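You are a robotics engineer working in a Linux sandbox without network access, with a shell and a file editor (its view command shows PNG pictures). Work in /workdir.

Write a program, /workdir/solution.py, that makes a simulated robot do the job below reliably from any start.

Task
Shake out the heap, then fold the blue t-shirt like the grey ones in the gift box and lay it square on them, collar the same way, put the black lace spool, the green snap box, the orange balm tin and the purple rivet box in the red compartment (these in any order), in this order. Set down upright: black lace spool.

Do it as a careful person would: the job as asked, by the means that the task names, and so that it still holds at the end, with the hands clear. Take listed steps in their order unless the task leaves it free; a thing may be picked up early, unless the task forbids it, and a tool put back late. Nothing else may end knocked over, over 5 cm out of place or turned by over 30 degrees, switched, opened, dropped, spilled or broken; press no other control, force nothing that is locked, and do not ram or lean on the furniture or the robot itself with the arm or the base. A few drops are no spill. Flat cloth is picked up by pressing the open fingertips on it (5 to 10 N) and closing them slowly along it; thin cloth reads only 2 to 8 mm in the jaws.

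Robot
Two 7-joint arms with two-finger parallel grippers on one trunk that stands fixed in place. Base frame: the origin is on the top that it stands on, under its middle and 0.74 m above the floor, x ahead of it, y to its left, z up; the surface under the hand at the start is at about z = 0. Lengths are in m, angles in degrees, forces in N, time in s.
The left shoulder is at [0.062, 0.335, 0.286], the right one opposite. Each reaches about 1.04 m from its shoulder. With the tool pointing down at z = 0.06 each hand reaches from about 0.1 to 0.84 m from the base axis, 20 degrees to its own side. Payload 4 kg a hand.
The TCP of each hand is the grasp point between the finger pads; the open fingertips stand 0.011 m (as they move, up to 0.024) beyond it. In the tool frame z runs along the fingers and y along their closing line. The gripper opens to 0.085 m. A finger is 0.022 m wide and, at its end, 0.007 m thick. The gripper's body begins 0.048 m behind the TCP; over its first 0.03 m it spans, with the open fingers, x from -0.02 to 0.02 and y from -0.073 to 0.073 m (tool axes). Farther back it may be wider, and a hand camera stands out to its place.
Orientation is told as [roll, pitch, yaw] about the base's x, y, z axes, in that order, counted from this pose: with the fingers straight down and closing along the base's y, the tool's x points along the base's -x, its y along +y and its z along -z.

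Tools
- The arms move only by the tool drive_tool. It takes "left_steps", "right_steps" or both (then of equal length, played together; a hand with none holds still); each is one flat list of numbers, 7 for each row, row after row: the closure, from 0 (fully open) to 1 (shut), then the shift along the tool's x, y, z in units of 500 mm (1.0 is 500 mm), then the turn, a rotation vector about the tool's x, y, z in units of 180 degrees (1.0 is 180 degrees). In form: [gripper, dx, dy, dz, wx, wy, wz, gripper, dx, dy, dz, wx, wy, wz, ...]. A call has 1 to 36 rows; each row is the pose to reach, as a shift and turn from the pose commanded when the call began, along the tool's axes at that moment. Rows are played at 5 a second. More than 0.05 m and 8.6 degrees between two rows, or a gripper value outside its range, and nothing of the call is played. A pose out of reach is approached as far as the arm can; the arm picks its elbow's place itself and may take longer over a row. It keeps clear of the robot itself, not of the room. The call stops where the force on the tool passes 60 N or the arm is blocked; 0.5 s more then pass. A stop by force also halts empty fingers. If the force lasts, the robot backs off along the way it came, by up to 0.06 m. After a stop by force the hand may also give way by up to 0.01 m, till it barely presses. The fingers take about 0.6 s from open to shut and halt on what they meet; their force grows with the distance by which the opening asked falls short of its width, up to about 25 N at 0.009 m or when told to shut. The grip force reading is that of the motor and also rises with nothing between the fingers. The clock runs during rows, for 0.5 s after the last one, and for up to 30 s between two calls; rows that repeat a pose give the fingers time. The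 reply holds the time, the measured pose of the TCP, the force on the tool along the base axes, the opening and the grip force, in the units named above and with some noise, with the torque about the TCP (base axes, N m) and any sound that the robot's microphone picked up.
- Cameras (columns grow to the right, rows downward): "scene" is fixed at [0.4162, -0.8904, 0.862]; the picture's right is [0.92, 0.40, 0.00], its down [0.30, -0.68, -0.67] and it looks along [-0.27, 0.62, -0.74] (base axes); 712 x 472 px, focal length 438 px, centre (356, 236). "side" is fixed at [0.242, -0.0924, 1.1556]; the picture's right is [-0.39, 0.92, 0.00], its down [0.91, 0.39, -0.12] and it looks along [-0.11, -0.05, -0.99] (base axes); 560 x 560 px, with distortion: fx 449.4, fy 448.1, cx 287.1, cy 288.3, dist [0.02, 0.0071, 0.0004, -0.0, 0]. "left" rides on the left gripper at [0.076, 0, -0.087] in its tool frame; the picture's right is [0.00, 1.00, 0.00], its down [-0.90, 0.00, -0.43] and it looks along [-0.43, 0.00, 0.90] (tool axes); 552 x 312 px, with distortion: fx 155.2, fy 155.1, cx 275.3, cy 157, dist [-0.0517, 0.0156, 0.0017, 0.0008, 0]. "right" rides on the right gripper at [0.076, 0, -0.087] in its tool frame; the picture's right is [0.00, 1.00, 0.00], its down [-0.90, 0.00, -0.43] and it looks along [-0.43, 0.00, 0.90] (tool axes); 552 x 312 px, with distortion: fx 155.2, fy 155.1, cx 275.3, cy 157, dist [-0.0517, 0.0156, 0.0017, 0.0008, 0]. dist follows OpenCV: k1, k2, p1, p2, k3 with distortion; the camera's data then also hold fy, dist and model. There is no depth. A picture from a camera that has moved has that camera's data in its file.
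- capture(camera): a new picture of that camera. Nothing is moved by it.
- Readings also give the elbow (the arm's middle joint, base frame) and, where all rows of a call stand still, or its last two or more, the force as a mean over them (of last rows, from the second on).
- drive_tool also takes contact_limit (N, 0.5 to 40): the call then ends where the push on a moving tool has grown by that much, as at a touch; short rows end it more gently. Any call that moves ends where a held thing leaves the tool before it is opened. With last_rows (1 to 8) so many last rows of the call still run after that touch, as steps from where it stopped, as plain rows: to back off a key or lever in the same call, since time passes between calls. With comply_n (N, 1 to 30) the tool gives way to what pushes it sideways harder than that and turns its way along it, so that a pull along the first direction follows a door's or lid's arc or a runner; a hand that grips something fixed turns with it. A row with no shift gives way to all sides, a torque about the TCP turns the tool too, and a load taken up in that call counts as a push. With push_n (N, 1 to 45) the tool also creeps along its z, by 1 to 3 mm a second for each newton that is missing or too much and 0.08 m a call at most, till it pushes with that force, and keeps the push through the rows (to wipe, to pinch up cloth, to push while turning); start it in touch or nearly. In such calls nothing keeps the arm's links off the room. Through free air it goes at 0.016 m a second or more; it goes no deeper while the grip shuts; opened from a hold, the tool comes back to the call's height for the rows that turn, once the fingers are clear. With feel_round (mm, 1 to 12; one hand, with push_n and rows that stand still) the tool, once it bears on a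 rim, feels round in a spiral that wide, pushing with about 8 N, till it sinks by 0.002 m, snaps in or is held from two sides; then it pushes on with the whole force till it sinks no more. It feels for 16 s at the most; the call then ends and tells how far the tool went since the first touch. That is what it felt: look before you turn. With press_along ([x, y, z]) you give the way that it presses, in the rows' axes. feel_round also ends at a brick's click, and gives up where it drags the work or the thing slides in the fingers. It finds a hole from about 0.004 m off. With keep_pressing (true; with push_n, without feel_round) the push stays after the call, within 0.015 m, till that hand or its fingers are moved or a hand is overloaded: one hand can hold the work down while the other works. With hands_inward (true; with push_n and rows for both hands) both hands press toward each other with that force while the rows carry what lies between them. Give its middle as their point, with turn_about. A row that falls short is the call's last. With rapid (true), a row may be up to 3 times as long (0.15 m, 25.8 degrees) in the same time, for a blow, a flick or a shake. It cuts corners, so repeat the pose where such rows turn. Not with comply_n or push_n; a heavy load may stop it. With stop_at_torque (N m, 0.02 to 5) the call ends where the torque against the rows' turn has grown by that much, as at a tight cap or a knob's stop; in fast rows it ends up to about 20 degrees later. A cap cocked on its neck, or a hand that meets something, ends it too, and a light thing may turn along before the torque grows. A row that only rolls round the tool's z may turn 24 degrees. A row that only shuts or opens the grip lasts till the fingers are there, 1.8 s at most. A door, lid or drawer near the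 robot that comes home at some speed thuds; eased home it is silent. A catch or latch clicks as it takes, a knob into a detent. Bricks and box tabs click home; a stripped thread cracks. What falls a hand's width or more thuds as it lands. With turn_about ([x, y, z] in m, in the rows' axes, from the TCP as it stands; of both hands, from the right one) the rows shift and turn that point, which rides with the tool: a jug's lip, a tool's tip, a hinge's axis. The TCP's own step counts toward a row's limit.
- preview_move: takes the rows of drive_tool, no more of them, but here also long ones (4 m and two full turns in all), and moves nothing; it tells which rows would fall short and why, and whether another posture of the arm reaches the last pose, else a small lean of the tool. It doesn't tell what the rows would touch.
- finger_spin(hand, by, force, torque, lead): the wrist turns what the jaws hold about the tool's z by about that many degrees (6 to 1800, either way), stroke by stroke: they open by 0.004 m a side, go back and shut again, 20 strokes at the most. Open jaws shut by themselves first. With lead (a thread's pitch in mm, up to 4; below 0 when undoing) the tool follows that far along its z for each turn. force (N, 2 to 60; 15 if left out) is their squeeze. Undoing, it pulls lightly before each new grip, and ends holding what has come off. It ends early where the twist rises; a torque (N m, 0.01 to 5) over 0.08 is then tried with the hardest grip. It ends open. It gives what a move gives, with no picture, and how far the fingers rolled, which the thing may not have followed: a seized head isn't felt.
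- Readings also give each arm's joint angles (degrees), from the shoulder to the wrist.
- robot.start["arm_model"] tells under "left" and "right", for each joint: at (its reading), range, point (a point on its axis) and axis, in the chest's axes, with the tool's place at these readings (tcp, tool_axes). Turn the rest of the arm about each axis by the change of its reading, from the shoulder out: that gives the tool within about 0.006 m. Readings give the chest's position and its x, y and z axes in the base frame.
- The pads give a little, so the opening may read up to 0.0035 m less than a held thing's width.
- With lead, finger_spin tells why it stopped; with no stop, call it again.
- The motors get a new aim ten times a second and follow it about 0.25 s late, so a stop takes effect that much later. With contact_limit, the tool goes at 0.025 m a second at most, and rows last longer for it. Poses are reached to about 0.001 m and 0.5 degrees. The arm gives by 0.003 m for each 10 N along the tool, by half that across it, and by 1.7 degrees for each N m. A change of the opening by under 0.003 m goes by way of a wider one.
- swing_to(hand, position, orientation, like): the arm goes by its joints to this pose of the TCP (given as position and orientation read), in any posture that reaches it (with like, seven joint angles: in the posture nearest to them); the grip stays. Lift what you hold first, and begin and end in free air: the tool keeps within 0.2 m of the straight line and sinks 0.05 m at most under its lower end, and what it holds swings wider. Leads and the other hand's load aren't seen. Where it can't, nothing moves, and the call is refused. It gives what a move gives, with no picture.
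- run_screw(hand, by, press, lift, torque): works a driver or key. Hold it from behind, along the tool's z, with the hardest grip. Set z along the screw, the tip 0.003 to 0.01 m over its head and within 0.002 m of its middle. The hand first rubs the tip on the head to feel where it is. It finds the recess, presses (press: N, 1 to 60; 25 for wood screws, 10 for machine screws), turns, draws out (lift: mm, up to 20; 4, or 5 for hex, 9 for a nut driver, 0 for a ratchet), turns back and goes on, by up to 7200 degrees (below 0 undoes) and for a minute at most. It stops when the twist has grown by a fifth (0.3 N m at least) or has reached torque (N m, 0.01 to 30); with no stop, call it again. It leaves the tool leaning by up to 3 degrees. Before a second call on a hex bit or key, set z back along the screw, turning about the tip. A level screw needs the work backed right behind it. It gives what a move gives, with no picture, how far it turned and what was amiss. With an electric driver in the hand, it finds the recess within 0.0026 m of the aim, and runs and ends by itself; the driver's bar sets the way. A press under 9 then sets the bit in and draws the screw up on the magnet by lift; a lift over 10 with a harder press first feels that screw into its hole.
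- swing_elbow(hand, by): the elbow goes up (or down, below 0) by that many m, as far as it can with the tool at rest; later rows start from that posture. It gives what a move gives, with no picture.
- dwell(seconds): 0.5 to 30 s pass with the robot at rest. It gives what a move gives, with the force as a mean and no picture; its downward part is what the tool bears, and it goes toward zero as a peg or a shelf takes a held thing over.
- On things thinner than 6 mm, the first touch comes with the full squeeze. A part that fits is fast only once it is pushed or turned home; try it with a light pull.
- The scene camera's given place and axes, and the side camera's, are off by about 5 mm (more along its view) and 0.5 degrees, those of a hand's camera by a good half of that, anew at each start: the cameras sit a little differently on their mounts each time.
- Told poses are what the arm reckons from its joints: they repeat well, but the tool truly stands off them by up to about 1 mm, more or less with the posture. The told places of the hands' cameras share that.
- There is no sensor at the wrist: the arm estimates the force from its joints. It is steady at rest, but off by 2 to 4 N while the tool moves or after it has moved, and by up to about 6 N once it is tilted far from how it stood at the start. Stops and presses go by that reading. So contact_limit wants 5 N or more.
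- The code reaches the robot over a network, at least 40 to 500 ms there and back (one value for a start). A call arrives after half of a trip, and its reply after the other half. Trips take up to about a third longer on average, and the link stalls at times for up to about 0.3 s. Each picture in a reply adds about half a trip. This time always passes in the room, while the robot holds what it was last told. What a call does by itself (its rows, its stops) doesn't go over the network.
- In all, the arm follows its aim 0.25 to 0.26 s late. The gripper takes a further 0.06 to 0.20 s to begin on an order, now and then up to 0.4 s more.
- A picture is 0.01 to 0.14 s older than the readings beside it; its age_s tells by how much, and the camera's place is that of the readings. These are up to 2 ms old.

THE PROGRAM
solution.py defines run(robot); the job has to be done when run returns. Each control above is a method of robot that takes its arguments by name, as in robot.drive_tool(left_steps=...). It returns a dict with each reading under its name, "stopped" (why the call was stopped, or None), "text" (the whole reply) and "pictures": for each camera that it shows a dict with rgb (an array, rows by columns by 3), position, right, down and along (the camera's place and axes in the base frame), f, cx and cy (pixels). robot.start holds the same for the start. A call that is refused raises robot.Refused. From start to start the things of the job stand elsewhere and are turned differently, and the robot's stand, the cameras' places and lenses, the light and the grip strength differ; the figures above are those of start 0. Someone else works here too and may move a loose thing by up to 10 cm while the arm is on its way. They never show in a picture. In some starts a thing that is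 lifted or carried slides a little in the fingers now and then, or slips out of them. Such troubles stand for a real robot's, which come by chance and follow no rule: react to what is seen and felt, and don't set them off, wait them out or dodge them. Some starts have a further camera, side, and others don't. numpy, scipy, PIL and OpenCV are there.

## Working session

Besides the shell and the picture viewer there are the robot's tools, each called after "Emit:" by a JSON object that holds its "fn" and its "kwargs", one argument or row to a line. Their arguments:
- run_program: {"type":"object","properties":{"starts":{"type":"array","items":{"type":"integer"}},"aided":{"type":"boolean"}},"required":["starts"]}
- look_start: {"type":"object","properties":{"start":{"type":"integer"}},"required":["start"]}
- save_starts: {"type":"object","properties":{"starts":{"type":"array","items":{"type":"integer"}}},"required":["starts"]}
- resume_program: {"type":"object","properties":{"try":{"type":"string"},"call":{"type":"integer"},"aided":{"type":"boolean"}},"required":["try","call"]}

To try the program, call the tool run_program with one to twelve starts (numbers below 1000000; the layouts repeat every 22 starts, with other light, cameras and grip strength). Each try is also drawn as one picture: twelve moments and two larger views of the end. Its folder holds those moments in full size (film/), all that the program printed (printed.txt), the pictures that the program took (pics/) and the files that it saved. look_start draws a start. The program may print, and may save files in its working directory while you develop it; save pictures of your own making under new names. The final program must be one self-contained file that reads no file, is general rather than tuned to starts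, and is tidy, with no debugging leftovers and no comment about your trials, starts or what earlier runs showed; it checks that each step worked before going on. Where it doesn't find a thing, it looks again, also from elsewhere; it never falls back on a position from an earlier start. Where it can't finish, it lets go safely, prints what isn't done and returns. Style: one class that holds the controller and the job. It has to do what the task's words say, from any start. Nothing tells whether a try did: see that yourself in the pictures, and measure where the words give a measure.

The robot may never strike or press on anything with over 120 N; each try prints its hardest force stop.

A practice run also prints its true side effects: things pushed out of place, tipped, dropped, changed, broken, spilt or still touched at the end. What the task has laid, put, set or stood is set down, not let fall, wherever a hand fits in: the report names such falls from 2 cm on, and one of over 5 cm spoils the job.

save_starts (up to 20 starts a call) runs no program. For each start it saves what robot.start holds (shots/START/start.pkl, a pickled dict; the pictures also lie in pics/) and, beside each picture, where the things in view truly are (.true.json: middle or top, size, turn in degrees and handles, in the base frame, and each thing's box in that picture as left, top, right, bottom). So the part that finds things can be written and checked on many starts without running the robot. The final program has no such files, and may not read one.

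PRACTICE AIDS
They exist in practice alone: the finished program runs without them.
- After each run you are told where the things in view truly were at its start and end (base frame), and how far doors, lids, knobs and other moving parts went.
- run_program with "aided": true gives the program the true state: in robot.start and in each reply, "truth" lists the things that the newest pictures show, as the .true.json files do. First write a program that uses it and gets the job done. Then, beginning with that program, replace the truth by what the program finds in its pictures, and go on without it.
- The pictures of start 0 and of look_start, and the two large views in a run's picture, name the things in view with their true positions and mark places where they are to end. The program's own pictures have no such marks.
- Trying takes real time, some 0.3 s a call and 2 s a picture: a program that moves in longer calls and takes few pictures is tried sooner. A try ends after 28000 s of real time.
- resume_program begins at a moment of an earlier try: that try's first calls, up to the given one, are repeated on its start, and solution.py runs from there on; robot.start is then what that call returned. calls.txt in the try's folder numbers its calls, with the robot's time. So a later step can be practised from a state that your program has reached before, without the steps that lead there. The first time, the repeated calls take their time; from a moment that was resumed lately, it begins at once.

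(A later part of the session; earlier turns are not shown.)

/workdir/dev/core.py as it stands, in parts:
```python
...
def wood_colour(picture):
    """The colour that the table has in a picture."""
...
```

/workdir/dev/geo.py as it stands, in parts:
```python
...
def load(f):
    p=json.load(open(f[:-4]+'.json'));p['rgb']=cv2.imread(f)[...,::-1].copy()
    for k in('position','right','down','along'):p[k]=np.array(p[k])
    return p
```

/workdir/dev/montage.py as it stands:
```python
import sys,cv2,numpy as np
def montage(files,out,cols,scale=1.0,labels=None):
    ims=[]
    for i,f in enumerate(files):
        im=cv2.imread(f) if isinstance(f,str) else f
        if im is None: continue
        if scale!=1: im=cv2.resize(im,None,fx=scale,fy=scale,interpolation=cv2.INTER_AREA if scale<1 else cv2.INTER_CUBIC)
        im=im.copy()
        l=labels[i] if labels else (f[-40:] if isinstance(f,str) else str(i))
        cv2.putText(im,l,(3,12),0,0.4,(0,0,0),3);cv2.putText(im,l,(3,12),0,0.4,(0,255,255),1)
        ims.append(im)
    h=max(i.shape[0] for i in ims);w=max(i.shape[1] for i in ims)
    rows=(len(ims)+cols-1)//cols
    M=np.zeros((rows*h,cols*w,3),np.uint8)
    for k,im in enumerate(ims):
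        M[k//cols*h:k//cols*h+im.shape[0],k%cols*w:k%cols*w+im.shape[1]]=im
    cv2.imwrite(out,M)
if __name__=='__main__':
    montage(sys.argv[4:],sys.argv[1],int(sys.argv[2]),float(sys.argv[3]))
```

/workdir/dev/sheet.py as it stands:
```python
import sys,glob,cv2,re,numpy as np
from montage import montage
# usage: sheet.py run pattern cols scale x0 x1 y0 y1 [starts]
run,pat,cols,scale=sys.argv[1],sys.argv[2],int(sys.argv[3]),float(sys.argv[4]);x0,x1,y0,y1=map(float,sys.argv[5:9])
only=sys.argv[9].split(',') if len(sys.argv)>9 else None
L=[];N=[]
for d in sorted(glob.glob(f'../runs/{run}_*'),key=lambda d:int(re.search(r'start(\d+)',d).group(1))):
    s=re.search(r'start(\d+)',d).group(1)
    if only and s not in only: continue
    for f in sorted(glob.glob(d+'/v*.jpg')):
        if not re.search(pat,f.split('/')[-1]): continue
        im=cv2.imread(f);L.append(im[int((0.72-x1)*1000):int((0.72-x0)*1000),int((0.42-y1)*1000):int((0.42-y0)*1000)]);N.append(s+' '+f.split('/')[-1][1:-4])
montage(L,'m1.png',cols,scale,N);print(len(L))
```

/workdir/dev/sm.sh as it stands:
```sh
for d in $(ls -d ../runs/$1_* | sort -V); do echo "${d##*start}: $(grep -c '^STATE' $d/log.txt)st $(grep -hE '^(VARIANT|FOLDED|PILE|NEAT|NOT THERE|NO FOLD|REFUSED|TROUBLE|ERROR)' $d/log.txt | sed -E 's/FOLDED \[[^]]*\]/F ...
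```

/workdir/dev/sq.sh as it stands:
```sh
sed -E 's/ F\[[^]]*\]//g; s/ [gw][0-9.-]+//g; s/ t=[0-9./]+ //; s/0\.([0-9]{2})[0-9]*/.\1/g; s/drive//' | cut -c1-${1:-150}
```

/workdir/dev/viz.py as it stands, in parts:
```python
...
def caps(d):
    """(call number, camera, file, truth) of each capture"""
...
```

Emit:
{"fn": "run_program", "kwargs": {
  "starts": [58,59,60,61,62,63,64,65,66,67,72,73],
  "aided": true
}}

```text
start 58: the program ran to its end; ended at 901 s after 351 calls; force stops 0; side effects: none; picture: runs/013_start58/film.png
truly, at the start (base frame, m): blue t-shirt middle [0.148, -0.167, 0.03], its own corners (two of the hem, then the upper outer ends) [[0.127, -0.244, 0.002], [0.177, -0.178, 0.005], [0.234, -0.179, 0.001], [0.059, -0.221, 0.001]], the middle of its top edge [0.173, -0.069, 0.009], 18% lying open; black lace spool middle [0.055, 0.185, 0.029], turned -90.0 degrees; red compartment top [0.271, -0.599, 0.004], turned -103.0 degrees; green snap box middle [0.127, 0.185, 0.022], turned -90.0 degrees; orange balm tin middle [0.199, 0.185, 0.021], turned -90.0 degrees; purple rivet box middle [0.271, 0.185, 0.022], turned -90.0 degrees; gift tray middle [0.163, 0.185, 0.007], turned -90.0 degrees
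truly, at the end (base frame, m): blue t-shirt middle [0.077, -0.551, 0.059], its own corners (two of the hem, then the upper outer ends) [[0.188, -0.534, 0.052], [0.135, -0.628, 0.062], [0.111, -0.52, 0.059], [0.119, -0.59, 0.051]], the middle of its top edge [0.199, -0.581, 0.047], 28% lying open; black lace spool middle [0.285, -0.515, 0.029], turned -103.0 degrees; red compartment top [0.266, -0.597, 0.004], turned -103.0 degrees; green snap box middle [0.272, -0.571, 0.022], turned -104.0 degrees; orange balm tin middle [0.262, -0.625, 0.021], turned -97.0 degrees; purple rivet box middle [0.243, -0.68, 0.022], turned -104.0 degrees; folded grey t-shirt middle [0.088, -0.553, 0.035], turned -103.0 degrees; folded grey t-shirt middle [0.09, -0.56, 0.014], turned -104.0 degrees; cream gift box middle [0.125, -0.563, 0.015], turned -103.0 degrees

start 59: the program ran to its end; ended at 1194 s after 452 calls; force stops 0; side effects: none; picture: runs/013_start59/film.png
truly, at the start (base frame, m): blue t-shirt middle [0.154, -0.157, 0.03], its own corners (two of the hem, then the upper outer ends) [[0.232, -0.14, 0.002], [0.15, -0.126, 0.005], [0.125, -0.075, 0.001], [0.243, -0.211, 0.001]], the middle of its top edge [0.055, -0.18, 0.009], 17% lying open; black lace spool middle [0.055, 0.185, 0.029], turned -90.0 degrees; red compartment top [0.32, -0.61, 0.004], turned -96.0 degrees; green snap box middle [0.127, 0.185, 0.022], turned -90.0 degrees; orange balm tin middle [0.199, 0.185, 0.021], turned -90.0 degrees; purple rivet box middle [0.271, 0.185, 0.022], turned -90.0 degrees; gift tray middle [0.163, 0.185, 0.007], turned -90.0 degrees
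truly, at the end (base frame, m): blue t-shirt middle [0.143, -0.58, 0.056], its own corners (two of the hem, then the upper outer ends) [[0.25, -0.482, 0.038], [0.204, -0.714, 0.042], [0.197, -0.61, 0.059], [0.192, -0.599, 0.051]], the middle of its top edge [0.271, -0.583, 0.028], 34% lying open; black lace spool middle [0.324, -0.523, 0.029], turned -95.0 degrees; red compartment top [0.318, -0.61, 0.004], turned -96.0 degrees; green snap box middle [0.321, -0.579, 0.022], turned -97.0 degrees; orange balm tin middle [0.317, -0.64, 0.021], turned -97.0 degrees; purple rivet box middle [0.31, -0.693, 0.022], turned -96.0 degrees; folded grey t-shirt middle [0.136, -0.59, 0.035], turned -96.0 degrees; folded grey t-shirt middle [0.137, -0.594, 0.014], turned -96.0 degrees; cream gift box middle [0.174, -0.595, 0.015], turned -96.0 degrees
Not done: the blue t-shirt is not packed as asked.

start 60: the program ran to its end; ended at 739 s after 294 calls; force stops 0; side effects: none; picture: runs/013_start60/film.png
truly, at the start (base frame, m): blue t-shirt middle [0.154, -0.158, 0.03], its own corners (two of the hem, then the upper outer ends) [[0.234, -0.165, 0.002], [0.16, -0.129, 0.005], [0.151, -0.072, 0.001], [0.225, -0.236, 0.001]], the middle of its top edge [0.053, -0.152, 0.009], 17% lying open; black lace spool middle [0.055, 0.185, 0.029], turned -90.0 degrees; red compartment top [0.311, -0.576, 0.004], turned -84.0 degrees; green snap box middle [0.127, 0.185, 0.022], turned -90.0 degrees; orange balm tin middle [0.199, 0.185, 0.021], turned -90.0 degrees; purple rivet box middle [0.271, 0.185, 0.022], turned -90.0 degrees
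truly, at the end (base frame, m): blue t-shirt middle [0.116, -0.595, 0.06], its own corners (two of the hem, then the upper outer ends) [[0.213, -0.504, 0.052], [0.207, -0.637, 0.053], [0.158, -0.551, 0.065], [0.126, -0.609, 0.059]], the middle of its top edge [0.243, -0.577, 0.04], 28% lying open; black lace spool middle [0.29, -0.492, 0.029], turned -91.0 degrees; red compartment top [0.301, -0.575, 0.004], turned -84.0 degrees; green snap box middle [0.298, -0.549, 0.022], turned -85.0 degrees; orange balm tin middle [0.299, -0.604, 0.021], turned -84.0 degrees; purple rivet box middle [0.304, -0.662, 0.022], turned -85.0 degrees; folded grey t-shirt middle [0.118, -0.593, 0.035], turned -84.0 degrees; folded grey t-shirt middle [0.123, -0.587, 0.014], turned -85.0 degrees; cream gift box middle [0.157, -0.59, 0.015], turned -84.0 degrees

start 61: the program ran to its end; ended at 652 s after 276 calls; force stops 0; side effects: none; picture: runs/013_start61/film.png
truly, at the start (base frame, m): blue t-shirt middle [0.154, -0.163, 0.03], its own corners (two of the hem, then the upper outer ends) [[0.209, -0.221, 0.002], [0.178, -0.145, 0.005], [0.209, -0.096, 0.001], [0.155, -0.268, 0.001]], the middle of its top edge [0.083, -0.091, 0.009], 18% lying open; black lace spool middle [0.055, 0.185, 0.029], turned -90.0 degrees; red compartment top [0.324, -0.594, 0.004], turned -101.0 degrees; green snap box middle [0.127, 0.185, 0.022], turned -90.0 degrees; orange balm tin middle [0.199, 0.185, 0.021], turned -90.0 degrees; purple rivet box middle [0.271, 0.185, 0.022], turned -90.0 degrees; gift tray middle [0.163, 0.185, 0.007], turned -90.0 degrees
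truly, at the end (base frame, m): blue t-shirt middle [0.137, -0.549, 0.062], its own corners (two of the hem, then the upper outer ends) [[0.236, -0.529, 0.05], [0.185, -0.599, 0.058], [0.214, -0.608, 0.046], [0.18, -0.573, 0.076]], the middle of its top edge [0.268, -0.553, 0.038], 28% lying open; black lace spool middle [0.335, -0.509, 0.029], turned -102.0 degrees; red compartment top [0.317, -0.593, 0.004], turned -101.0 degrees; green snap box middle [0.319, -0.563, 0.022], turned -101.0 degrees; orange balm tin middle [0.31, -0.621, 0.021], turned -101.0 degrees; purple rivet box middle [0.299, -0.673, 0.022], turned -101.0 degrees; folded grey t-shirt middle [0.136, -0.556, 0.035], turned -101.0 degrees; folded grey t-shirt middle [0.138, -0.564, 0.014], turned -102.0 degrees; cream gift box middle [0.174, -0.565, 0.015], turned -101.0 degrees

start 62: the program ran to its end; ended at 1249 s after 470 calls; force stops 0; side effects: none; picture: runs/013_start62/film.png
truly, at the start (base frame, m): blue t-shirt middle [0.141, -0.16, 0.03], its own corners (two of the hem, then the upper outer ends) [[0.066, -0.132, 0.002], [0.128, -0.187, 0.005], [0.121, -0.244, 0.001], [0.095, -0.066, 0.001]], the middle of its top edge [0.237, -0.194, 0.009], 18% lying open; black lace spool middle [0.055, 0.185, 0.029], turned -90.0 degrees; red compartment top [0.276, -0.539, 0.004], turned -85.0 degrees; green snap box middle [0.127, 0.185, 0.022], turned -90.0 degrees; orange balm tin middle [0.199, 0.185, 0.021], turned -90.0 degrees; purple rivet box middle [0.271, 0.185, 0.022], turned -90.0 degrees; gift tray middle [0.163, 0.185, 0.007], turned -90.0 degrees
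truly, at the end (base frame, m): blue t-shirt middle [0.078, -0.552, 0.061], its own corners (two of the hem, then the upper outer ends) [[0.176, -0.468, 0.051], [0.163, -0.591, 0.054], [0.108, -0.52, 0.064], [0.093, -0.575, 0.066]], the middle of its top edge [0.203, -0.525, 0.047], 28% lying open; black lace spool middle [0.269, -0.454, 0.029], turned -85.0 degrees; red compartment top [0.274, -0.539, 0.004], turned -85.0 degrees; green snap box middle [0.272, -0.514, 0.022], turned -85.0 degrees; orange balm tin middle [0.28, -0.57, 0.021], turned -78.0 degrees; purple rivet box middle [0.283, -0.624, 0.022], turned -85.0 degrees; folded grey t-shirt middle [0.091, -0.555, 0.035], turned -84.0 degrees; folded grey t-shirt middle [0.096, -0.55, 0.014], turned -85.0 degrees; cream gift box middle [0.129, -0.552, 0.015], turned -85.0 degrees

start 63: the program ran to its end; ended at 811 s after 331 calls; force stops 0; side effects: none; picture: runs/013_start63/film.png
truly, at the start (base frame, m): blue t-shirt middle [0.148, -0.167, 0.03], its own corners (two of the hem, then the upper outer ends) [[0.128, -0.244, 0.002], [0.177, -0.178, 0.005], [0.234, -0.179, 0.001], [0.059, -0.222, 0.001]], the middle of its top edge [0.173, -0.069, 0.009], 18% lying open; black lace spool middle [0.055, 0.185, 0.029], turned -90.0 degrees; red compartment top [0.268, -0.56, 0.004], turned -91.0 degrees; green snap box middle [0.127, 0.185, 0.022], turned -90.0 degrees; orange balm tin middle [0.199, 0.185, 0.021], turned -90.0 degrees; purple rivet box middle [0.271, 0.185, 0.022], turned -90.0 degrees
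truly, at the end (base frame, m): blue t-shirt middle [0.081, -0.547, 0.06], its own corners (two of the hem, then the upper outer ends) [[0.176, -0.505, 0.052], [0.167, -0.618, 0.053], [0.104, -0.539, 0.057], [0.128, -0.573, 0.05]], the middle of its top edge [0.212, -0.536, 0.033], 29% lying open; black lace spool middle [0.266, -0.473, 0.029], turned -90.0 degrees; red compartment top [0.265, -0.561, 0.004], turned -91.0 degrees; green snap box middle [0.265, -0.53, 0.022], turned -90.0 degrees; orange balm tin middle [0.264, -0.589, 0.021], turned -90.0 degrees; purple rivet box middle [0.265, -0.644, 0.022], turned -90.0 degrees; folded grey t-shirt middle [0.081, -0.558, 0.035], turned -90.0 degrees; folded grey t-shirt middle [0.082, -0.558, 0.014], turned -91.0 degrees; cream gift box middle [0.12, -0.559, 0.015], turned -91.0 degrees

start 64: the program ran to its end; ended at 715 s after 321 calls; force stops 0; side effects: gift box was pushed out of place; picture: runs/013_start64/film.png
truly, at the start (base frame, m): blue t-shirt middle [0.143, -0.164, 0.03], its own corners (two of the hem, then the upper outer ends) [[0.067, -0.192, 0.002], [0.15, -0.194, 0.005], [0.183, -0.241, 0.001], [0.046, -0.124, 0.001]], the middle of its top edge [0.237, -0.127, 0.009], 18% lying open; black lace spool middle [0.055, 0.185, 0.029], turned -90.0 degrees; red compartment top [0.311, -0.604, 0.004], turned -104.0 degrees; green snap box middle [0.127, 0.185, 0.022], turned -90.0 degrees; orange balm tin middle [0.199, 0.185, 0.021], turned -90.0 degrees; purple rivet box middle [0.271, 0.185, 0.022], turned -90.0 degrees
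truly, at the end (base frame, m): blue t-shirt middle [0.073, -0.563, 0.059], its own corners (two of the hem, then the upper outer ends) [[0.199, -0.523, 0.054], [0.156, -0.618, 0.06], [0.096, -0.53, 0.058], [0.105, -0.604, 0.06]], the middle of its top edge [0.193, -0.583, 0.047], 27% lying open; black lace spool middle [0.277, -0.513, 0.029], turned -117.0 degrees; red compartment top [0.262, -0.597, 0.004], turned -99.0 degrees; green snap box middle [0.269, -0.572, 0.022], turned -99.0 degrees; orange balm tin middle [0.262, -0.627, 0.021], turned -100.0 degrees; purple rivet box middle [0.25, -0.679, 0.022], turned -99.0 degrees; folded grey t-shirt middle [0.081, -0.567, 0.035], turned -99.0 degrees; folded grey t-shirt middle [0.083, -0.574, 0.014], turned -99.0 degrees; cream gift box middle [0.119, -0.574, 0.015], turned -99.0 degrees

start 65: the program ran to its end; ended at 1233 s after 426 calls; force stops 0; side effects: none; picture: runs/013_start65/film.png
truly, at the start (base frame, m): blue t-shirt middle [0.143, -0.165, 0.03], its own corners (two of the hem, then the upper outer ends) [[0.071, -0.199, 0.002], [0.153, -0.193, 0.005], [0.19, -0.237, 0.001], [0.043, -0.133, 0.001]], the middle of its top edge [0.234, -0.12, 0.009], 18% lying open; black lace spool middle [0.055, 0.185, 0.029], turned -90.0 degrees; red compartment top [0.283, -0.582, 0.004], turned -86.0 degrees; green snap box middle [0.127, 0.185, 0.022], turned -90.0 degrees; orange balm tin middle [0.199, 0.185, 0.021], turned -90.0 degrees; purple rivet box middle [0.271, 0.185, 0.022], turned -90.0 degrees; gift tray middle [0.163, 0.185, 0.007], turned -90.0 degrees
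truly, at the end (base frame, m): blue t-shirt middle [0.431, 0.011, 0.021], its own corners (two of the hem, then the upper outer ends) [[0.405, -0.147, 0.004], [0.443, -0.206, 0.007], [0.45, 0.159, 0.01], [0.476, -0.021, 0.001]], the middle of its top edge [0.503, 0.156, 0.002], 25% lying open; black lace spool middle [0.055, 0.185, 0.029], turned -90.0 degrees; red compartment top [0.279, -0.581, 0.004], turned -86.0 degrees; green snap box middle [0.127, 0.185, 0.022], turned -90.0 degrees; orange balm tin middle [0.199, 0.185, 0.021], turned -90.0 degrees; purple rivet box middle [0.271, 0.185, 0.022], turned -90.0 degrees; folded grey t-shirt middle [0.095, -0.592, 0.035], turned -86.0 degrees; folded grey t-shirt middle [0.101, -0.588, 0.014], turned -87.0 degrees; cream gift box middle [0.135, -0.591, 0.015], turned -86.0 degrees
A step failed: the shirt could not be folded neatly
Not done: the blue t-shirt is not packed as asked.
Not done: the purple rivet box is not packed as asked.
Not done: the orange balm tin is not packed as asked.
Not done: the green snap box is not packed as asked.
Not done: the black lace spool is not packed as asked.

start 66: the program ran to its end; ended at 767 s after 328 calls; force stops 0; side effects: none; picture: runs/013_start66/film.png
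truly, at the start (base frame, m): blue t-shirt middle [0.143, -0.164, 0.03], its own corners (two of the hem, then the upper outer ends) [[0.069, -0.196, 0.002], [0.152, -0.194, 0.005], [0.186, -0.239, 0.001], [0.045, -0.128, 0.001]], the middle of its top edge [0.235, -0.123, 0.009], 18% lying open; black lace spool middle [0.055, 0.185, 0.029], turned -90.0 degrees; red compartment top [0.273, -0.533, 0.004], turned -76.0 degrees; green snap box middle [0.127, 0.185, 0.022], turned -90.0 degrees; orange balm tin middle [0.199, 0.185, 0.021], turned -90.0 degrees; purple rivet box middle [0.271, 0.185, 0.022], turned -90.0 degrees; gift tray middle [0.163, 0.185, 0.007], turned -90.0 degrees
truly, at the end (base frame, m): blue t-shirt middle [0.098, -0.569, 0.06], its own corners (two of the hem, then the upper outer ends) [[0.195, -0.491, 0.052], [0.191, -0.597, 0.054], [0.124, -0.529, 0.068], [0.123, -0.605, 0.051]], the middle of its top edge [0.215, -0.518, 0.042], 28% lying open; black lace spool middle [0.449, -0.205, 0.025], turned -17.0 degrees; red compartment top [0.281, -0.533, 0.004], turned -77.0 degrees; green snap box middle [0.279, -0.508, 0.022], turned -76.0 degrees; orange balm tin middle [0.291, -0.562, 0.021], turned -83.0 degrees; purple rivet box middle [0.302, -0.617, 0.022], turned -77.0 degrees; folded grey t-shirt middle [0.103, -0.573, 0.035], turned -77.0 degrees; folded grey t-shirt middle [0.107, -0.566, 0.014], turned -77.0 degrees; cream gift box middle [0.14, -0.566, 0.015], turned -77.0 degrees
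A step failed: the black lace spool could not be put in the compartment
A step failed: the black lace spool could not be put in the compartment
Not done: the black lace spool is not packed as asked.

start 67: the program ran to its end; ended at 736 s after 319 calls; force stops 0; side effects: none; picture: runs/013_start67/film.png
truly, at the start (base frame, m): blue t-shirt middle [0.154, -0.157, 0.03], its own corners (two of the hem, then the upper outer ends) [[0.233, -0.145, 0.002], [0.152, -0.127, 0.005], [0.13, -0.074, 0.001], [0.24, -0.216, 0.001]], the middle of its top edge [0.054, -0.174, 0.009], 17% lying open; black lace spool middle [0.055, 0.185, 0.029], turned -90.0 degrees; red compartment top [0.318, -0.587, 0.004], turned -89.0 degrees; green snap box middle [0.127, 0.185, 0.022], turned -90.0 degrees; orange balm tin middle [0.199, 0.185, 0.021], turned -90.0 degrees; purple rivet box middle [0.271, 0.185, 0.022], turned -90.0 degrees
truly, at the end (base frame, m): blue t-shirt middle [0.121, -0.586, 0.06], its own corners (two of the hem, then the upper outer ends) [[0.242, -0.504, 0.054], [0.204, -0.615, 0.052], [0.138, -0.55, 0.069], [0.136, -0.616, 0.065]], the middle of its top edge [0.249, -0.586, 0.047], 27% lying open; black lace spool middle [0.313, -0.501, 0.029], turned -89.0 degrees; red compartment top [0.313, -0.585, 0.004], turned -89.0 degrees; green snap box middle [0.312, -0.561, 0.022], turned -89.0 degrees; orange balm tin middle [0.316, -0.618, 0.021], turned -89.0 degrees; purple rivet box middle [0.312, -0.671, 0.022], turned -89.0 degrees; folded grey t-shirt middle [0.13, -0.586, 0.035], turned -89.0 degrees; folded grey t-shirt middle [0.132, -0.585, 0.014], turned -90.0 degrees; cream gift box middle [0.168,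 -0.587, 0.015], turned -89.0 degrees
A step failed: the orange balm tin is not to be seen
Not done: the orange balm tin is not packed as asked.

start 72: the program ran to its end; ended at 870 s after 330 calls; force stops 1, the hardest at 60 N; side effects: none; picture: runs/013_start72/film.png
truly, at the start (base frame, m): blue t-shirt middle [0.154, -0.157, 0.03], its own corners (two of the hem, then the upper outer ends) [[0.234, -0.147, 0.002], [0.154, -0.127, 0.005], [0.133, -0.073, 0.001], [0.238, -0.219, 0.001]], the middle of its top edge [0.054, -0.171, 0.009], 17% lying open; black lace spool middle [0.055, 0.185, 0.029], turned -90.0 degrees; red compartment top [0.311, -0.611, 0.004], turned -104.0 degrees; green snap box middle [0.127, 0.185, 0.022], turned -90.0 degrees; orange balm tin middle [0.199, 0.185, 0.021], turned -90.0 degrees; purple rivet box middle [0.271, 0.185, 0.022], turned -90.0 degrees; gift tray middle [0.163, 0.185, 0.007], turned -90.0 degrees
truly, at the end (base frame, m): blue t-shirt middle [0.131, -0.566, 0.059], its own corners (two of the hem, then the upper outer ends) [[0.256, -0.532, 0.05], [0.209, -0.627, 0.055], [0.168, -0.544, 0.061], [0.146, -0.589, 0.056]], the middle of its top edge [0.25, -0.602, 0.043], 28% lying open; black lace spool middle [0.331, -0.529, 0.029], turned -104.0 degrees; red compartment top [0.31, -0.611, 0.004], turned -104.0 degrees; green snap box middle [0.32, -0.588, 0.022], turned -104.0 degrees; orange balm tin middle [0.302, -0.642, 0.021], turned -105.0 degrees; purple rivet box middle [0.289, -0.695, 0.022], turned -104.0 degrees; folded grey t-shirt middle [0.132, -0.566, 0.035], turned -103.0 degrees; folded grey t-shirt middle [0.134, -0.572, 0.014], turned -104.0 degrees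; cream gift box middle [0.169, -0.576, 0.015], turned -104.0 degrees

start 73: the program ran to its end; ended at 760 s after 293 calls; force stops 0; side effects: none; picture: runs/013_start73/film.png
truly, at the start (base frame, m): blue t-shirt middle [0.15, -0.154, 0.03], its own corners (two of the hem, then the upper outer ends) [[0.197, -0.089, 0.002], [0.127, -0.133, 0.005], [0.074, -0.112, 0.001], [0.253, -0.134, 0.001]], the middle of its top edge [0.092, -0.237, 0.009], 18% lying open; black lace spool middle [0.055, 0.185, 0.029], turned -90.0 degrees; red compartment top [0.287, -0.581, 0.004], turned -98.0 degrees; green snap box middle [0.127, 0.185, 0.022], turned -90.0 degrees; orange balm tin middle [0.199, 0.185, 0.021], turned -90.0 degrees; purple rivet box middle [0.271, 0.185, 0.022], turned -90.0 degrees; gift tray middle [0.163, 0.185, 0.007], turned -90.0 degrees
truly, at the end (base frame, m): blue t-shirt middle [0.092, -0.548, 0.06], its own corners (two of the hem, then the upper outer ends) [[0.183, -0.528, 0.051], [0.185, -0.629, 0.05], [0.156, -0.587, 0.065], [0.104, -0.57, 0.056]], the middle of its top edge [0.223, -0.564, 0.039], 27% lying open; black lace spool middle [0.292, -0.496, 0.029], turned -98.0 degrees; red compartment top [0.279, -0.58, 0.004], turned -98.0 degrees; green snap box middle [0.281, -0.552, 0.022], turned -99.0 degrees; orange balm tin middle [0.271, -0.61, 0.021], turned -98.0 degrees; purple rivet box middle [0.262, -0.663, 0.022], turned -99.0 degrees; folded grey t-shirt middle [0.097, -0.552, 0.035], turned -98.0 degrees; folded grey t-shirt middle [0.099, -0.558, 0.014], turned -99.0 degrees; cream gift box middle [0.136, -0.559, 0.015], turned -98.0 degrees
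```

```bash
cd /workdir/dev; sh sm.sh 013; grep -l leant ../runs/013_*/log.txt; python3 sheet.py 013 pile 7 0.7 0.16 0.5 -0.72 -0.4
```

```text
58: 9st F[.237,.202].005.549 PILE[-.004,.0]-.5[.231,.206].008edges.008collar.001 NEAT.625 
59: 8st F[.232,.199].004.415 PILE[.007,.013]3.0[.236,.206].01edges.021collar.015 NEAT.86 F[.237,.222].008.661 PILE[.007,.003].0[.239,.239].009edges.018collar.023 NEAT1.248 
60: 6st F[.231,.199].003.286 PILE[.0,-.001].5[.231,.199].008edges.005collar.002 NEAT.512 
61: 4st F[.228,.198].004.532 PILE[.002,.007]1.0[.238,.201].009edges.013collar.014 NEAT.602 
62: 10st F[.241,.21].013.843 PILE[-.005,.006].0[.234,.223].013edges.012collar.001 NEAT.854 F[.239,.204].006.521 PILE[-.005,.006]2.5[.24,.208].01edges.013collar.007 NEAT.663 
63: 7st F[.232,.202].006.513 PILE[.003,.011]2.5[.235,.204].007edges.019collar.012 NEAT.771 
64: 3st F[.231,.203].005.411 PILE[-.004,.004]-1.0[.23,.208].007edges.008collar.003 NEAT.537 
65: 12st F[.23,.221].011.01 PILE[.009,-.019]-.5[.182,.217].012edges.036collar.048 NEAT2.176 F[.23,.206].005.603 PILE[.031,-.009]7.0[.172,.193].011edges.075collarinf NEATinf TROUBLEtheshirtcouldnotbefoldedneatly 
66: 3st F[.235,.208].005.463 PILE[.004,.005]4.5[.232,.206].007edges.015collar.014 NEAT.637 TROUBLEtheblacklacespoolcouldnotbeputinthecompartment TROUBLEtheblacklacespoolcouldnotbeputinthecompartment 
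67: 6st F[.233,.199].005.4 PILE[-.002,.0]1.5[.227,.199].011edges.007collar.003 NEAT.704 TROUBLEtheorangebalmtinisnottobeseen 
72: 9st NOTTHERE F[.233,.199].009.605 PILE[-.001,-.0]-.5[.231,.203].008edges.003collar.005 NEAT.502 
73: 6st F[.232,.191].005.632 PILE[-.001,.005]1.0[.24,.194].008edges.013collar.004 NEAT.557 
15
```

View /workdir/dev/m1.png

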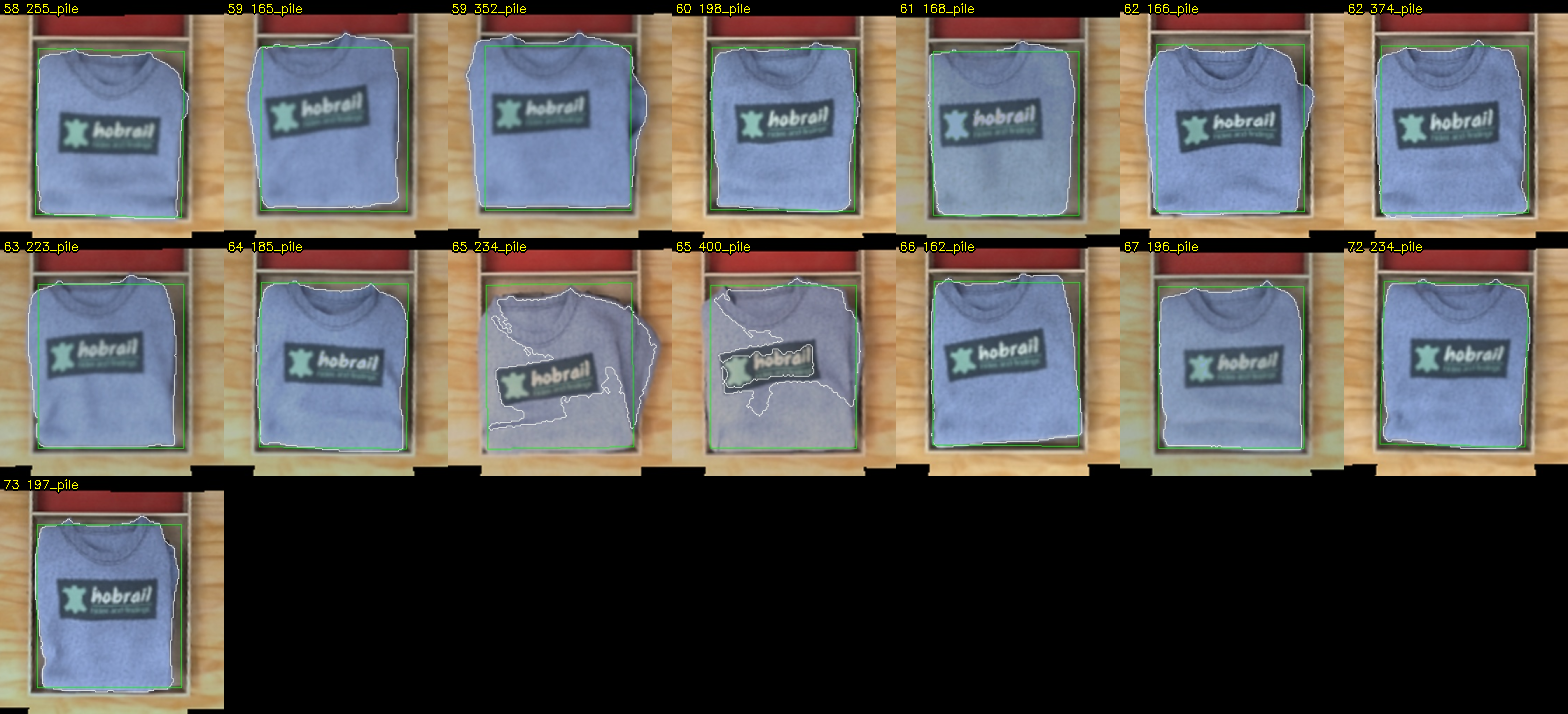

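```bash
cd /workdir/dev; echo 64; awk '/^NEAT/{f=1} f' ../runs/013_start64/log.txt | grep -E '^(BOX|LOCATE|CLOSE|item)|STOP' | sed -E 's/\] \[0.0[78].*//' | sh sq.sh 130 | head -70
```

```text
64
BOX [.50, -.55, -.80] [.06, .24] [.31, -.55, -.80] [.23, .21]
BOX [.31, -.60, -14.036] [.06, .24] [.13, -.55, -14.036] [.23, .21]
LOCATE purple rivet box [.27, .18, 179.01, 0.0]
CLOSE purple rivet box [.27, .18, -.95, 0.0]
item width .04
#209  | r [.29 -.68 .03] [-14 0 0] q[-70 41 -20 110 24 34 20] STOP stopped in row 1 (right hand): the force on the tool changed by
BOX [.31, -.60, -14.036] [.06, .24] [.13, -.55, -14.036] [.23, .21]
LOCATE purple rivet box [.29, -.68, -17.801, 0.0]
LOCATE orange balm tin [.20, .18, 5.818, 0.0]
CLOSE orange balm tin [.19, .18, 19.389, 0.0]
item width .03
#228  | r [.30 -.62 .03] [-14 0 0] q[-60 37 -13 117 17 28 20] STOP stopped in row 1 (right hand): the force on the tool changed by
BOX [.31, -.60, -14.036] [.06, .24] [.13, -.55, -14.036] [.23, .21]
LOCATE orange balm tin [.30, -.62, 4.872, 0.0]
LOCATE green snap box [.12, .18, 4.859, 0.0]
CLOSE green snap box [.12, .18, -.16, 0.0]
item width .04
#245  | r [.32 -.57 .03] [-14 -10 2] q[-62 43 -34 113 38 46 -10] STOP stopped in row 1 (right hand): the force on the tool changed
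BOX [.31, -.60, -14.036] [.06, .24] [.13, -.55, -14.036] [.23, .21]
LOCATE green snap box [.32, -.57, -13.595, 0.0]
LOCATE black lace spool [.05, .18, 39.74, 0.0]
CLOSE black lace spool [.05, .18, 9.137, 0.0]
item width .03
#264  | r [.34 -.52 .06] [-14 -19 5] q[-38 40 -12 106 15 55 2] STOP stopped in row 1 (right hand): the force on the tool changed b
#265  | r [.34 -.52 .06] [-14 -19 5] q[-38 40 -12 107 15 55 2] STOP stopped in row 1 (right hand): the force on the tool changed b
#268  | r [.45 -0.2 .06] [-14 -20 5] q[1 46 -18 93 4 60 -32] STOP stopped in row 1 (right hand): the force on the tool changed by 
#269  | r [.45 -.19 .06] [-14 -20 5] q[1 46 -18 93 4 60 -32] STOP stopped in row 1 (right hand): the force on the tool changed by 
BOX [.26, -.59, -9.058] [.06, .24
LOCATE black lace spool [.44, -.19, 2.93, 0.0]
CLOSE black lace spool [.44, -.19, 1.38, 0.0]
item width .03
#286  | r [.28 -.51 .03] [-9 0 0] q[-53 31 -17 135 31 17 0] STOP stopped in row 1 (right hand): the force on the tool changed by a
BOX [.26, -.59, -8.973] [.06, .24
LOCATE black lace spool [.28, -.51, 4.11, 0.0]
LOCATE purple rivet box [.24, -.67, -15.354, 0.0]
LOCATE orange balm tin [.26, -.62, 16.171, 0.0]
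LOCATE green snap box [.26, -.57, 17.83, 0.0]
LOCATE black lace spool None
LOCATE black lace spool [.23, -.55, -.88, 0.0]
CLOSE black lace spool [.28, -.51, 22.384, 0.0]
CLOSE black lace spool [.28, -.51, 28.44, 0.0]
item width .03
#312  | r [.27 -.51 .03] [-9 0 0] q[-54 32 -18 136 34 16 -3] STOP stopped in row 1 (right hand): the force on the tool changed by 
BOX [.26, -.59, -9.039] [.06, .24
LOCATE black lace spool [.28, -.51, 26.341, 0.0]
```

```bash
cd /workdir/dev; echo 66; awk '/^LOCATE black/{f=1} f' ../runs/013_start66/log.txt | grep -E '^(LOCATE black|CLOSE|item|TROUBLE)|STOP' | sed 's/black lace spool//' | sh sq.sh 130 | head -50; echo 67; grep -E '^(LOCATE|CLOSE) orange' -B1 ../runs/013_start67/log.txt | grep -v '^--' | cut -c1-70 | head -14; echo 72; n=$(grep -n 'STOP.*60' ../runs/013_start72/log.txt | head -1 | cut -d: -f1); sed -n "$((n-6)),$((n+5))p" ../runs/013_start72/log.txt | sh sq.sh 260
```

```text
66
LOCATE  [.06, .18, 28.863, 0.0]
CLOSE  [.06, .18, 22.869, 0.0]
item width .03
#241  | r [.26 -.44 .05] [15 -19 -5] q[-46 39 -41 129 44 50 -14] STOP stopped in row 1 (right hand): the force on the tool changed
#242  | r [.26 -.45 .03] [14 -20 -5] q[-45 41 -38 130 47 47 -17] STOP stopped in row 1 (right hand): the force on the tool changed
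LOCATE  [.26, -.45, 21.732, 180.0]
CLOSE  [.26, -.45, 17.689, 180.0]
item width .03
#256  | r [.45 -.19 .03] [72 -3 -10] q[-4 51 -46 105 52 57 3] STOP stopped in row 1 (right hand): the force on the tool changed by
LOCATE  None
LOCATE  None
LOCATE  [.45, -.20, -3.654, 180.0]
CLOSE  None
LOCATE  [.45, -.20, -6.338, 180.0]
CLOSE  None
LOCATE  [.45, -.20, 2.742, 180.0]
CLOSE  None
LOCATE  [.45, -.20, 29.462, 180.0]
CLOSE  None
LOCATE  [.45, -.20, 41.535, 180.0]
CLOSE  None
LOCATE  [.45, -.20, 44.145, 180.0]
TROUBLE the  could not be put in the compartment
LOCATE  [.45, -.20, 14.254, 180.0]
CLOSE  None
LOCATE  [.45, -.20, 13.762, 180.0]
CLOSE  None
LOCATE  [.45, -.20, 45.37, 180.0]
CLOSE  None
LOCATE  [.45, -.20, 6.888, 180.0]
CLOSE  None
LOCATE  [.45, -.20, 49.13, 180.0]
CLOSE  None
LOCATE  [.45, -.20, 15.114, 180.0]
CLOSE  None
LOCATE  [.45, -.20, 18.689, 180.0]
CLOSE  None
LOCATE  [.45, -.20, 12.019, 180.0]
TROUBLE the  could not be put in the compartment
67
#231 cap right [[0.242, -0.504, 0.054], [0.204, -0.615, 0.052], [0.138
LOCATE orange balm tin [0.199, 0.184, 8.699, 0.0]
#233 cap right [[0.242, -0.504, 0.054], [0.204, -0.615, 0.052], [0.138
CLOSE orange balm tin [0.198, 0.184, 7.036, 0.0]
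#245 cap right [[0.242, -0.504, 0.054], [0.204, -0.615, 0.052], [0.138
LOCATE orange balm tin None
#247 cap right [[0.242, -0.504, 0.054], [0.204, -0.615, 0.052], [0.138
LOCATE orange balm tin None
#249 cap right [[0.242, -0.504, 0.054], [0.204, -0.615, 0.052], [0.138
LOCATE orange balm tin [0.314, -0.614, 8.932, 0.0]
#293 cap right [[0.242, -0.504, 0.054], [0.204, -0.615, 0.052], [0.138
LOCATE orange balm tin None
#295 cap right [[0.242, -0.504, 0.054], [0.204, -0.615, 0.052], [0.138
LOCATE orange balm tin None
72
#71  | l [.61 .09 .11] [0 16 -7] q[25 39 4 91 -6 33 -18] | r [.25 .09 .12] [0 0 0] q[48 36 -26 97 20 51 -83] 
#72  | l [.44 .01 .39] [0 0 0] q[42 25 5 57 -2 98 -38] | r [.34 -.27 .41] [0 0 0] q[-1 -3 -11 89 -1 94 -11] 
#73 cap left [[0.7, -.19, .00], [.62, .11, .00], [.25, .08, .01], [.40, -.40, .00]] [.23, -.18, .00] .97 .03
#74 cap right [[0.7, -.19, .00], [.62, .11, .00], [.25, .08, .01], [.40, -.40, .00]] [.23, -.18, .00] .97 .03
STATE 3 misfit .11 open 1.046 up True missing .03 [.43, -.12, -162.588, 252.769, .24]
#75  | l [.62 .09 .11] [-73 4 -14] q[9 46 -14 76 -3 50 56] | r [.68 -.20 .12] [168 34 -7] q[11 40 -12 99 69 26 90] 
#76  | l [.62 .09 .06] [-72 4 -14] q[9 51 -14 79 -2 44 57] | r [.68 -.21 .08] [167 34 -9] q[17 44 -3 100 78 21 77] STOP stopped in row 2 (right hand): the force on the tool passed its limit at 60 N (the readings are from after the stop); the commanded pose is 
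   TEXT stops so far: 1, the hardest at 60 N
NOT THERE
#77  | l [.44 .01 .40] [0 0 0] q[42 25 6 56 -3 98 -37] | r [.33 -.26 .42] [0 1 0] q[-1 -4 -12 89 -1 94 -11] 
   TEXT stops so far: 1, the hardest at 60 N
#78 cap left [[0.7, -.19, .00], [.62, .11, .00], [.25, .08, .01], [.40, -.40, .00]] [.23, -.18, .00] .97 .03
```

```bash
cd /workdir/dev; grep -E '^(LOCATE|CLOSE) black' -B1 ../runs/013_start66/log.txt | grep -oE '^#[0-9]+' | head -9 | tr '\n' ' '; cat > t48.py <<'E'
import sys
from viz import *
L=[];N=[]
for a in sys.argv[2:]:
    r,s,ns=a.split(':');d=f'../runs/{r}_start{s}';cs={c[0]:c for c in caps(d)}
    for n in ns.split(','):
        p=load(cs[int(n)][2]);L.append(p['rgb'][...,::-1].copy());N.append(f'{s} {n} {C.wood_colour(p).round().astype(int).tolist()}')
montage(L,'m1.png',int(sys.argv[1]),1.0,N)
E
for s in 65 66 67; do grep -E '^#[0-9]+ cap right' ../runs/013_start$s/log.txt | head -2 | cut -d' ' -f1 | tr '\n' ' '; done
```

```text
#233 #235 #248 #250 #262 #264 #266 #268 #270 #5 #8 #5 #8 #5 #8 
```

```bash
cd /workdir/dev; python3 t48.py 3 013:65:5,8,400 013:67:5,245,247 013:66:233,248,250,262,266,268
```

```text
(no output)
```

View /workdir/dev/m1.png

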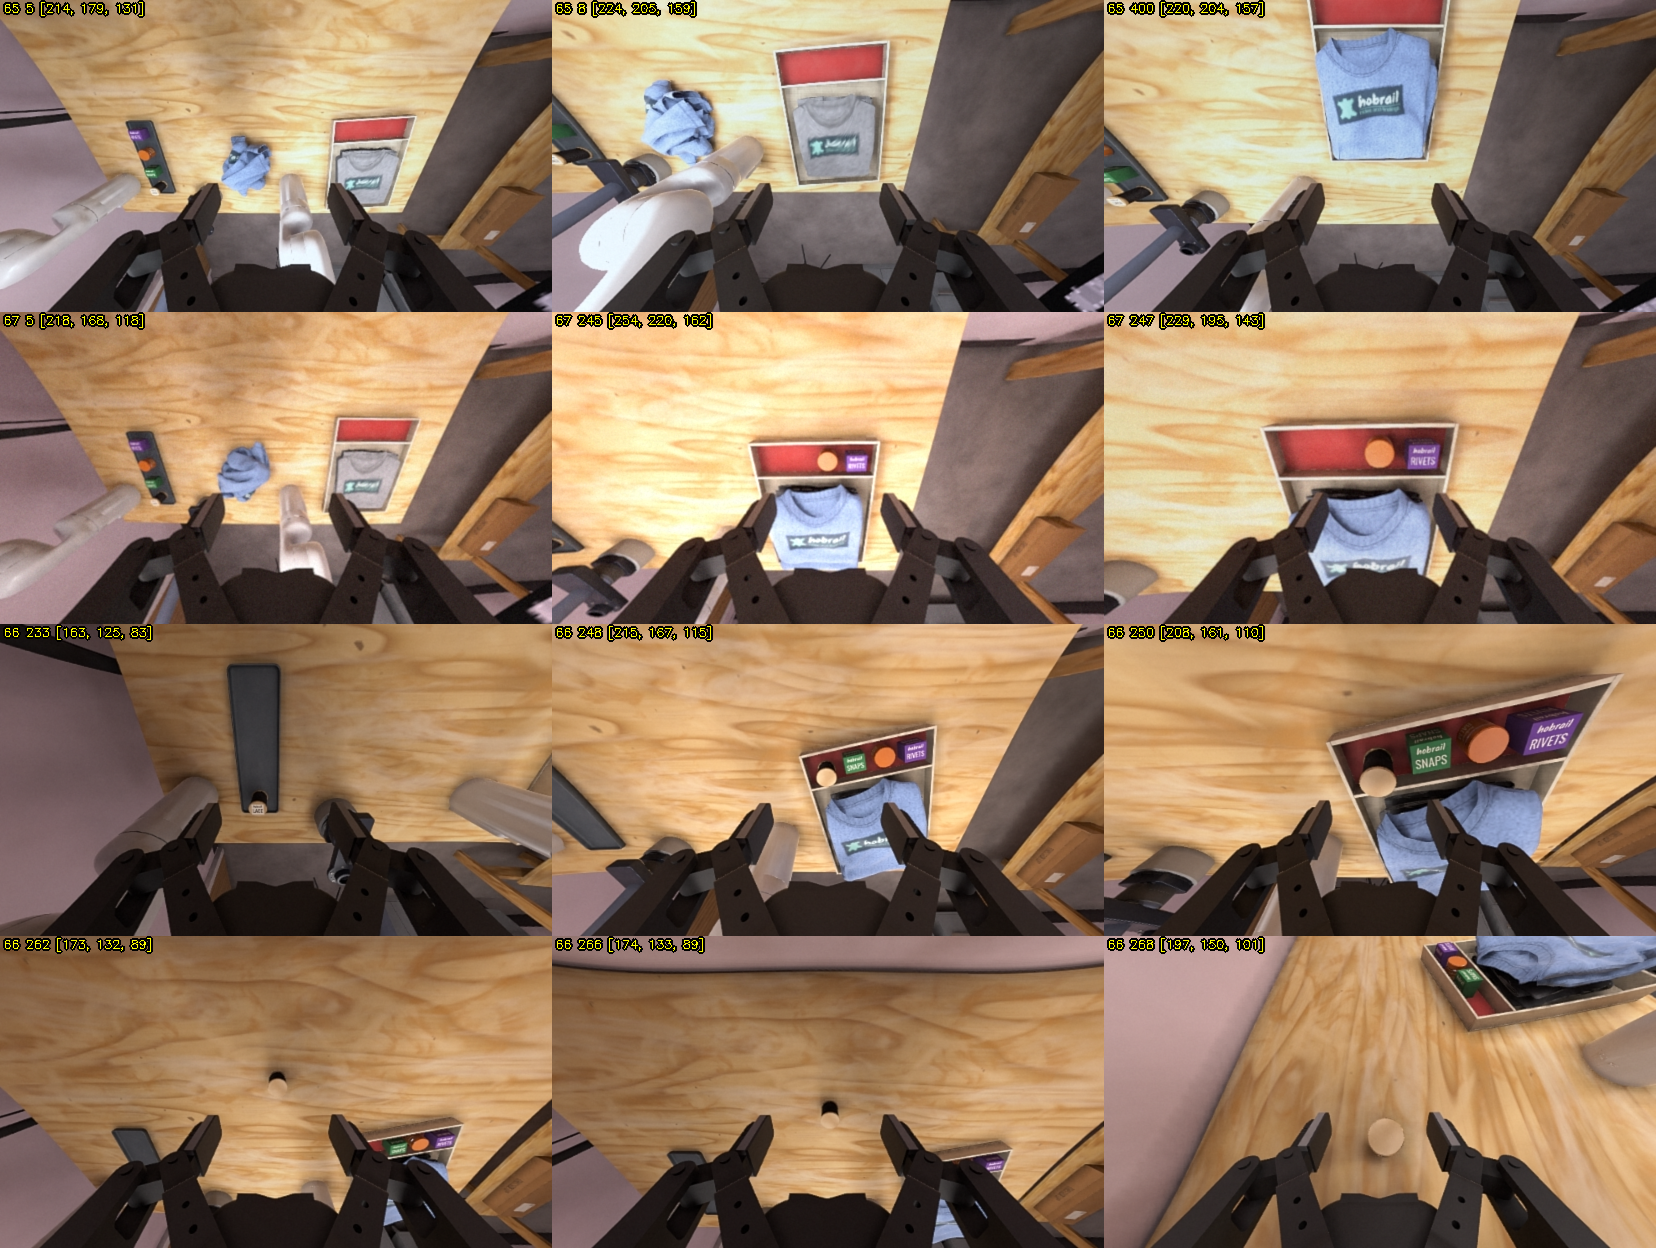

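```bash
cd /workdir/dev; sed -n '/^#234 /,/^#246 /p' ../runs/013_start66/log.txt | grep -v cap | sed -E 's/ t=[0-9./]+ //; s/q\[[^]]*\]//; s/stopped in row//; s/\(right hand\): the force on the tool//' | cut -c1-170; grep TRUTH ../runs/013_start66/log.txt | grep -oE "\{'name': 'black lace spool[^}]*\}"; echo; sed -n '/^#257 /,/^#271 /p' ../runs/013_start64/log.txt | grep -v cap | sed -E 's/ t=[0-9./]+ //; s/q\[[^]]*\]//; s/stopped in row//; s/\(right hand\): the force on the tool//' | cut -c1-170
python3 - <<'E'
from viz import *
for s,n,pts in ((65,400,[(270,130),(100,60),(400,100),(280,10)]),(65,5,[(245,160),(300,60),(200,130)]),(67,245,[(275,149),(240,148),(250,80),(265,210)]),(67,247,[(275,142),(220,140),(250,80)])):
    p=load({c[0]:c for c in caps(f'../runs/013_start{s}')}[n][2]);im=p['rgb']
    print(s,n,np.percentile(im,99.5,axis=(0,1)),[im[v-2:v+3,u-2:u+3].mean((0,1)).round().astype(int).tolist() for u,v in pts])
E
```

```text
#234 drive | r [0.0636 0.184 0.1083] [0 -20 0] F[1.6 -1.1 -1.7] w0.0769 g0.1  
CLOSE black lace spool [0.06, 0.185, 22.869, 0.0]
#236 drive | r [0.0628 0.1854 0.0834] [0 -20 0] F[0.7 -0.8 -1.0] w0.0749 g0.0  
#237 drive | r [0.0626 0.1848 0.0383] [0 -20 0] F[0.4 -0.1 -1.7] w0.0749 g0.0  
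#238 drive | r [0.0627 0.1847 0.0384] [0 -20 0] F[-0.8 -0.3 -2.1] w0.037 g24.7  
item width 0.037
#239 drive | r [0.2633 -0.4496 0.0845] [15 -19 -5] F[2.1 -1.4 0.1] w0.0373 g24.2  
#240 drive | r [0.2634 -0.4491 0.0699] [15 -19 -5] F[0.8 0.6 3.1] w0.0373 g24.5  
#241 drive | r [0.262 -0.4495 0.0585] [15 -19 -5] F[0.0 -0.2 -2.5] w0.037 g24.9  STOP  1  changed by as much as was asked; the commanded pose now lies on the row's line, 
#242 drive | r [0.2608 -0.4508 0.0398] [14 -20 -5] F[0.1 0.6 -1.5] w0.037 g24.7  STOP  1  changed by as much as was asked; the commanded pose now lies on the row's line, 
#243 drive | r [0.2609 -0.4509 0.0405] [14 -20 -5] F[0.6 0.0 -1.8] w0.0455 g0.0  
#244 drive | r [0.2614 -0.4504 0.1308] [14 -19 -5] F[-0.4 -0.8 -1.5] w0.0459 g0.1  
#245 drive | r [0.1638 -0.532 0.3521] [0 0 0] F[0.5 0.8 0.0] w0.0851 g0.1  
{'name': 'black lace spool', 'centre': [0.449, -0.205, 0.025], 'size': [0.038, 0.038, 0.05], 'yaw': -17.0, 'tilt': 180, 'foot_top_z': [0.0, 0.05]}

#257 drive | r [0.0619 0.1864 0.1088] [0 -20 0] F[-0.1 0.7 1.2] w0.0768 g0.0  
CLOSE black lace spool [0.058, 0.185, 9.137, 0.0]
#259 drive | r [0.0627 0.185 0.0841] [0 -20 0] F[1.8 -0.5 1.7] w0.0757 g0.0  
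#260 drive | r [0.0617 0.1847 0.0384] [0 -20 0] F[1.1 -0.1 1.6] w0.0757 g0.1  
#261 drive | r [0.0627 0.1854 0.0384] [0 -20 0] F[0.5 -0.6 1.7] w0.0367 g27.7  
item width 0.037
#262 drive | r [0.3395 -0.5218 0.0848] [-14 -19 5] F[3.2 0.8 0.1] w0.0371 g27.9  
#263 drive | r [0.3394 -0.5218 0.07] [-14 -19 5] F[1.7 -1.1 0.8] w0.0371 g28.1  
#264 drive | r [0.3402 -0.5221 0.0644] [-14 -19 5] F[1.5 0.1 1.6] w0.0371 g28.2  STOP  1  changed by as much as was asked; the commanded pose now lies on the row's line, 
#265 drive | r [0.3401 -0.5219 0.064] [-14 -19 5] F[2.5 0.6 -0.3] w0.0371 g27.6  STOP  1  changed by as much as was asked; the commanded pose now lies on the row's line, 
#266 drive | r [0.4515 -0.1997 0.0851] [-14 -20 5] F[-0.8 -2.2 1.7] w0.0371 g28.0  
#267 drive | r [0.451 -0.2 0.0644] [-14 -20 5] F[-0.3 -1.2 1.6] w0.0371 g27.9  
#268 drive | r [0.4512 -0.2 0.0636] [-14 -20 5] F[-0.2 -1.0 1.0] w0.0371 g27.7  STOP  1  changed by as much as was asked; the commanded pose now lies on the row's line, a
#269 drive | r [0.4519 -0.1997 0.063] [-14 -20 5] F[-0.1 0.0 0.4] w0.0371 g27.7  STOP  1  changed by as much as was asked; the commanded pose now lies on the row's line, 
#270 drive | r [0.4511 -0.2004 0.063] [-14 -20 5] F[0.9 -0.8 0.4] w0.0456 g0.1  
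#271 drive | r [0.4516 -0.2 0.1538] [-14 -19 5] F[0.3 0.2 0.9] w0.0456 g0.0  
65 400 [228. 233. 239.] [[162, 192, 235], [225, 210, 168], [91, 81, 81], [178, 69, 70]]
65 5 [239. 244. 247.] [[118, 141, 188], [228, 202, 156], [226, 188, 132]]
67 245 [255. 255. 255.] [[254, 195, 142], [237, 91, 86], [253, 229, 167], [184, 202, 248]]
67 247 [241. 229. 234.] [[234, 146, 93], [208, 78, 75], [231, 196, 153]]
```

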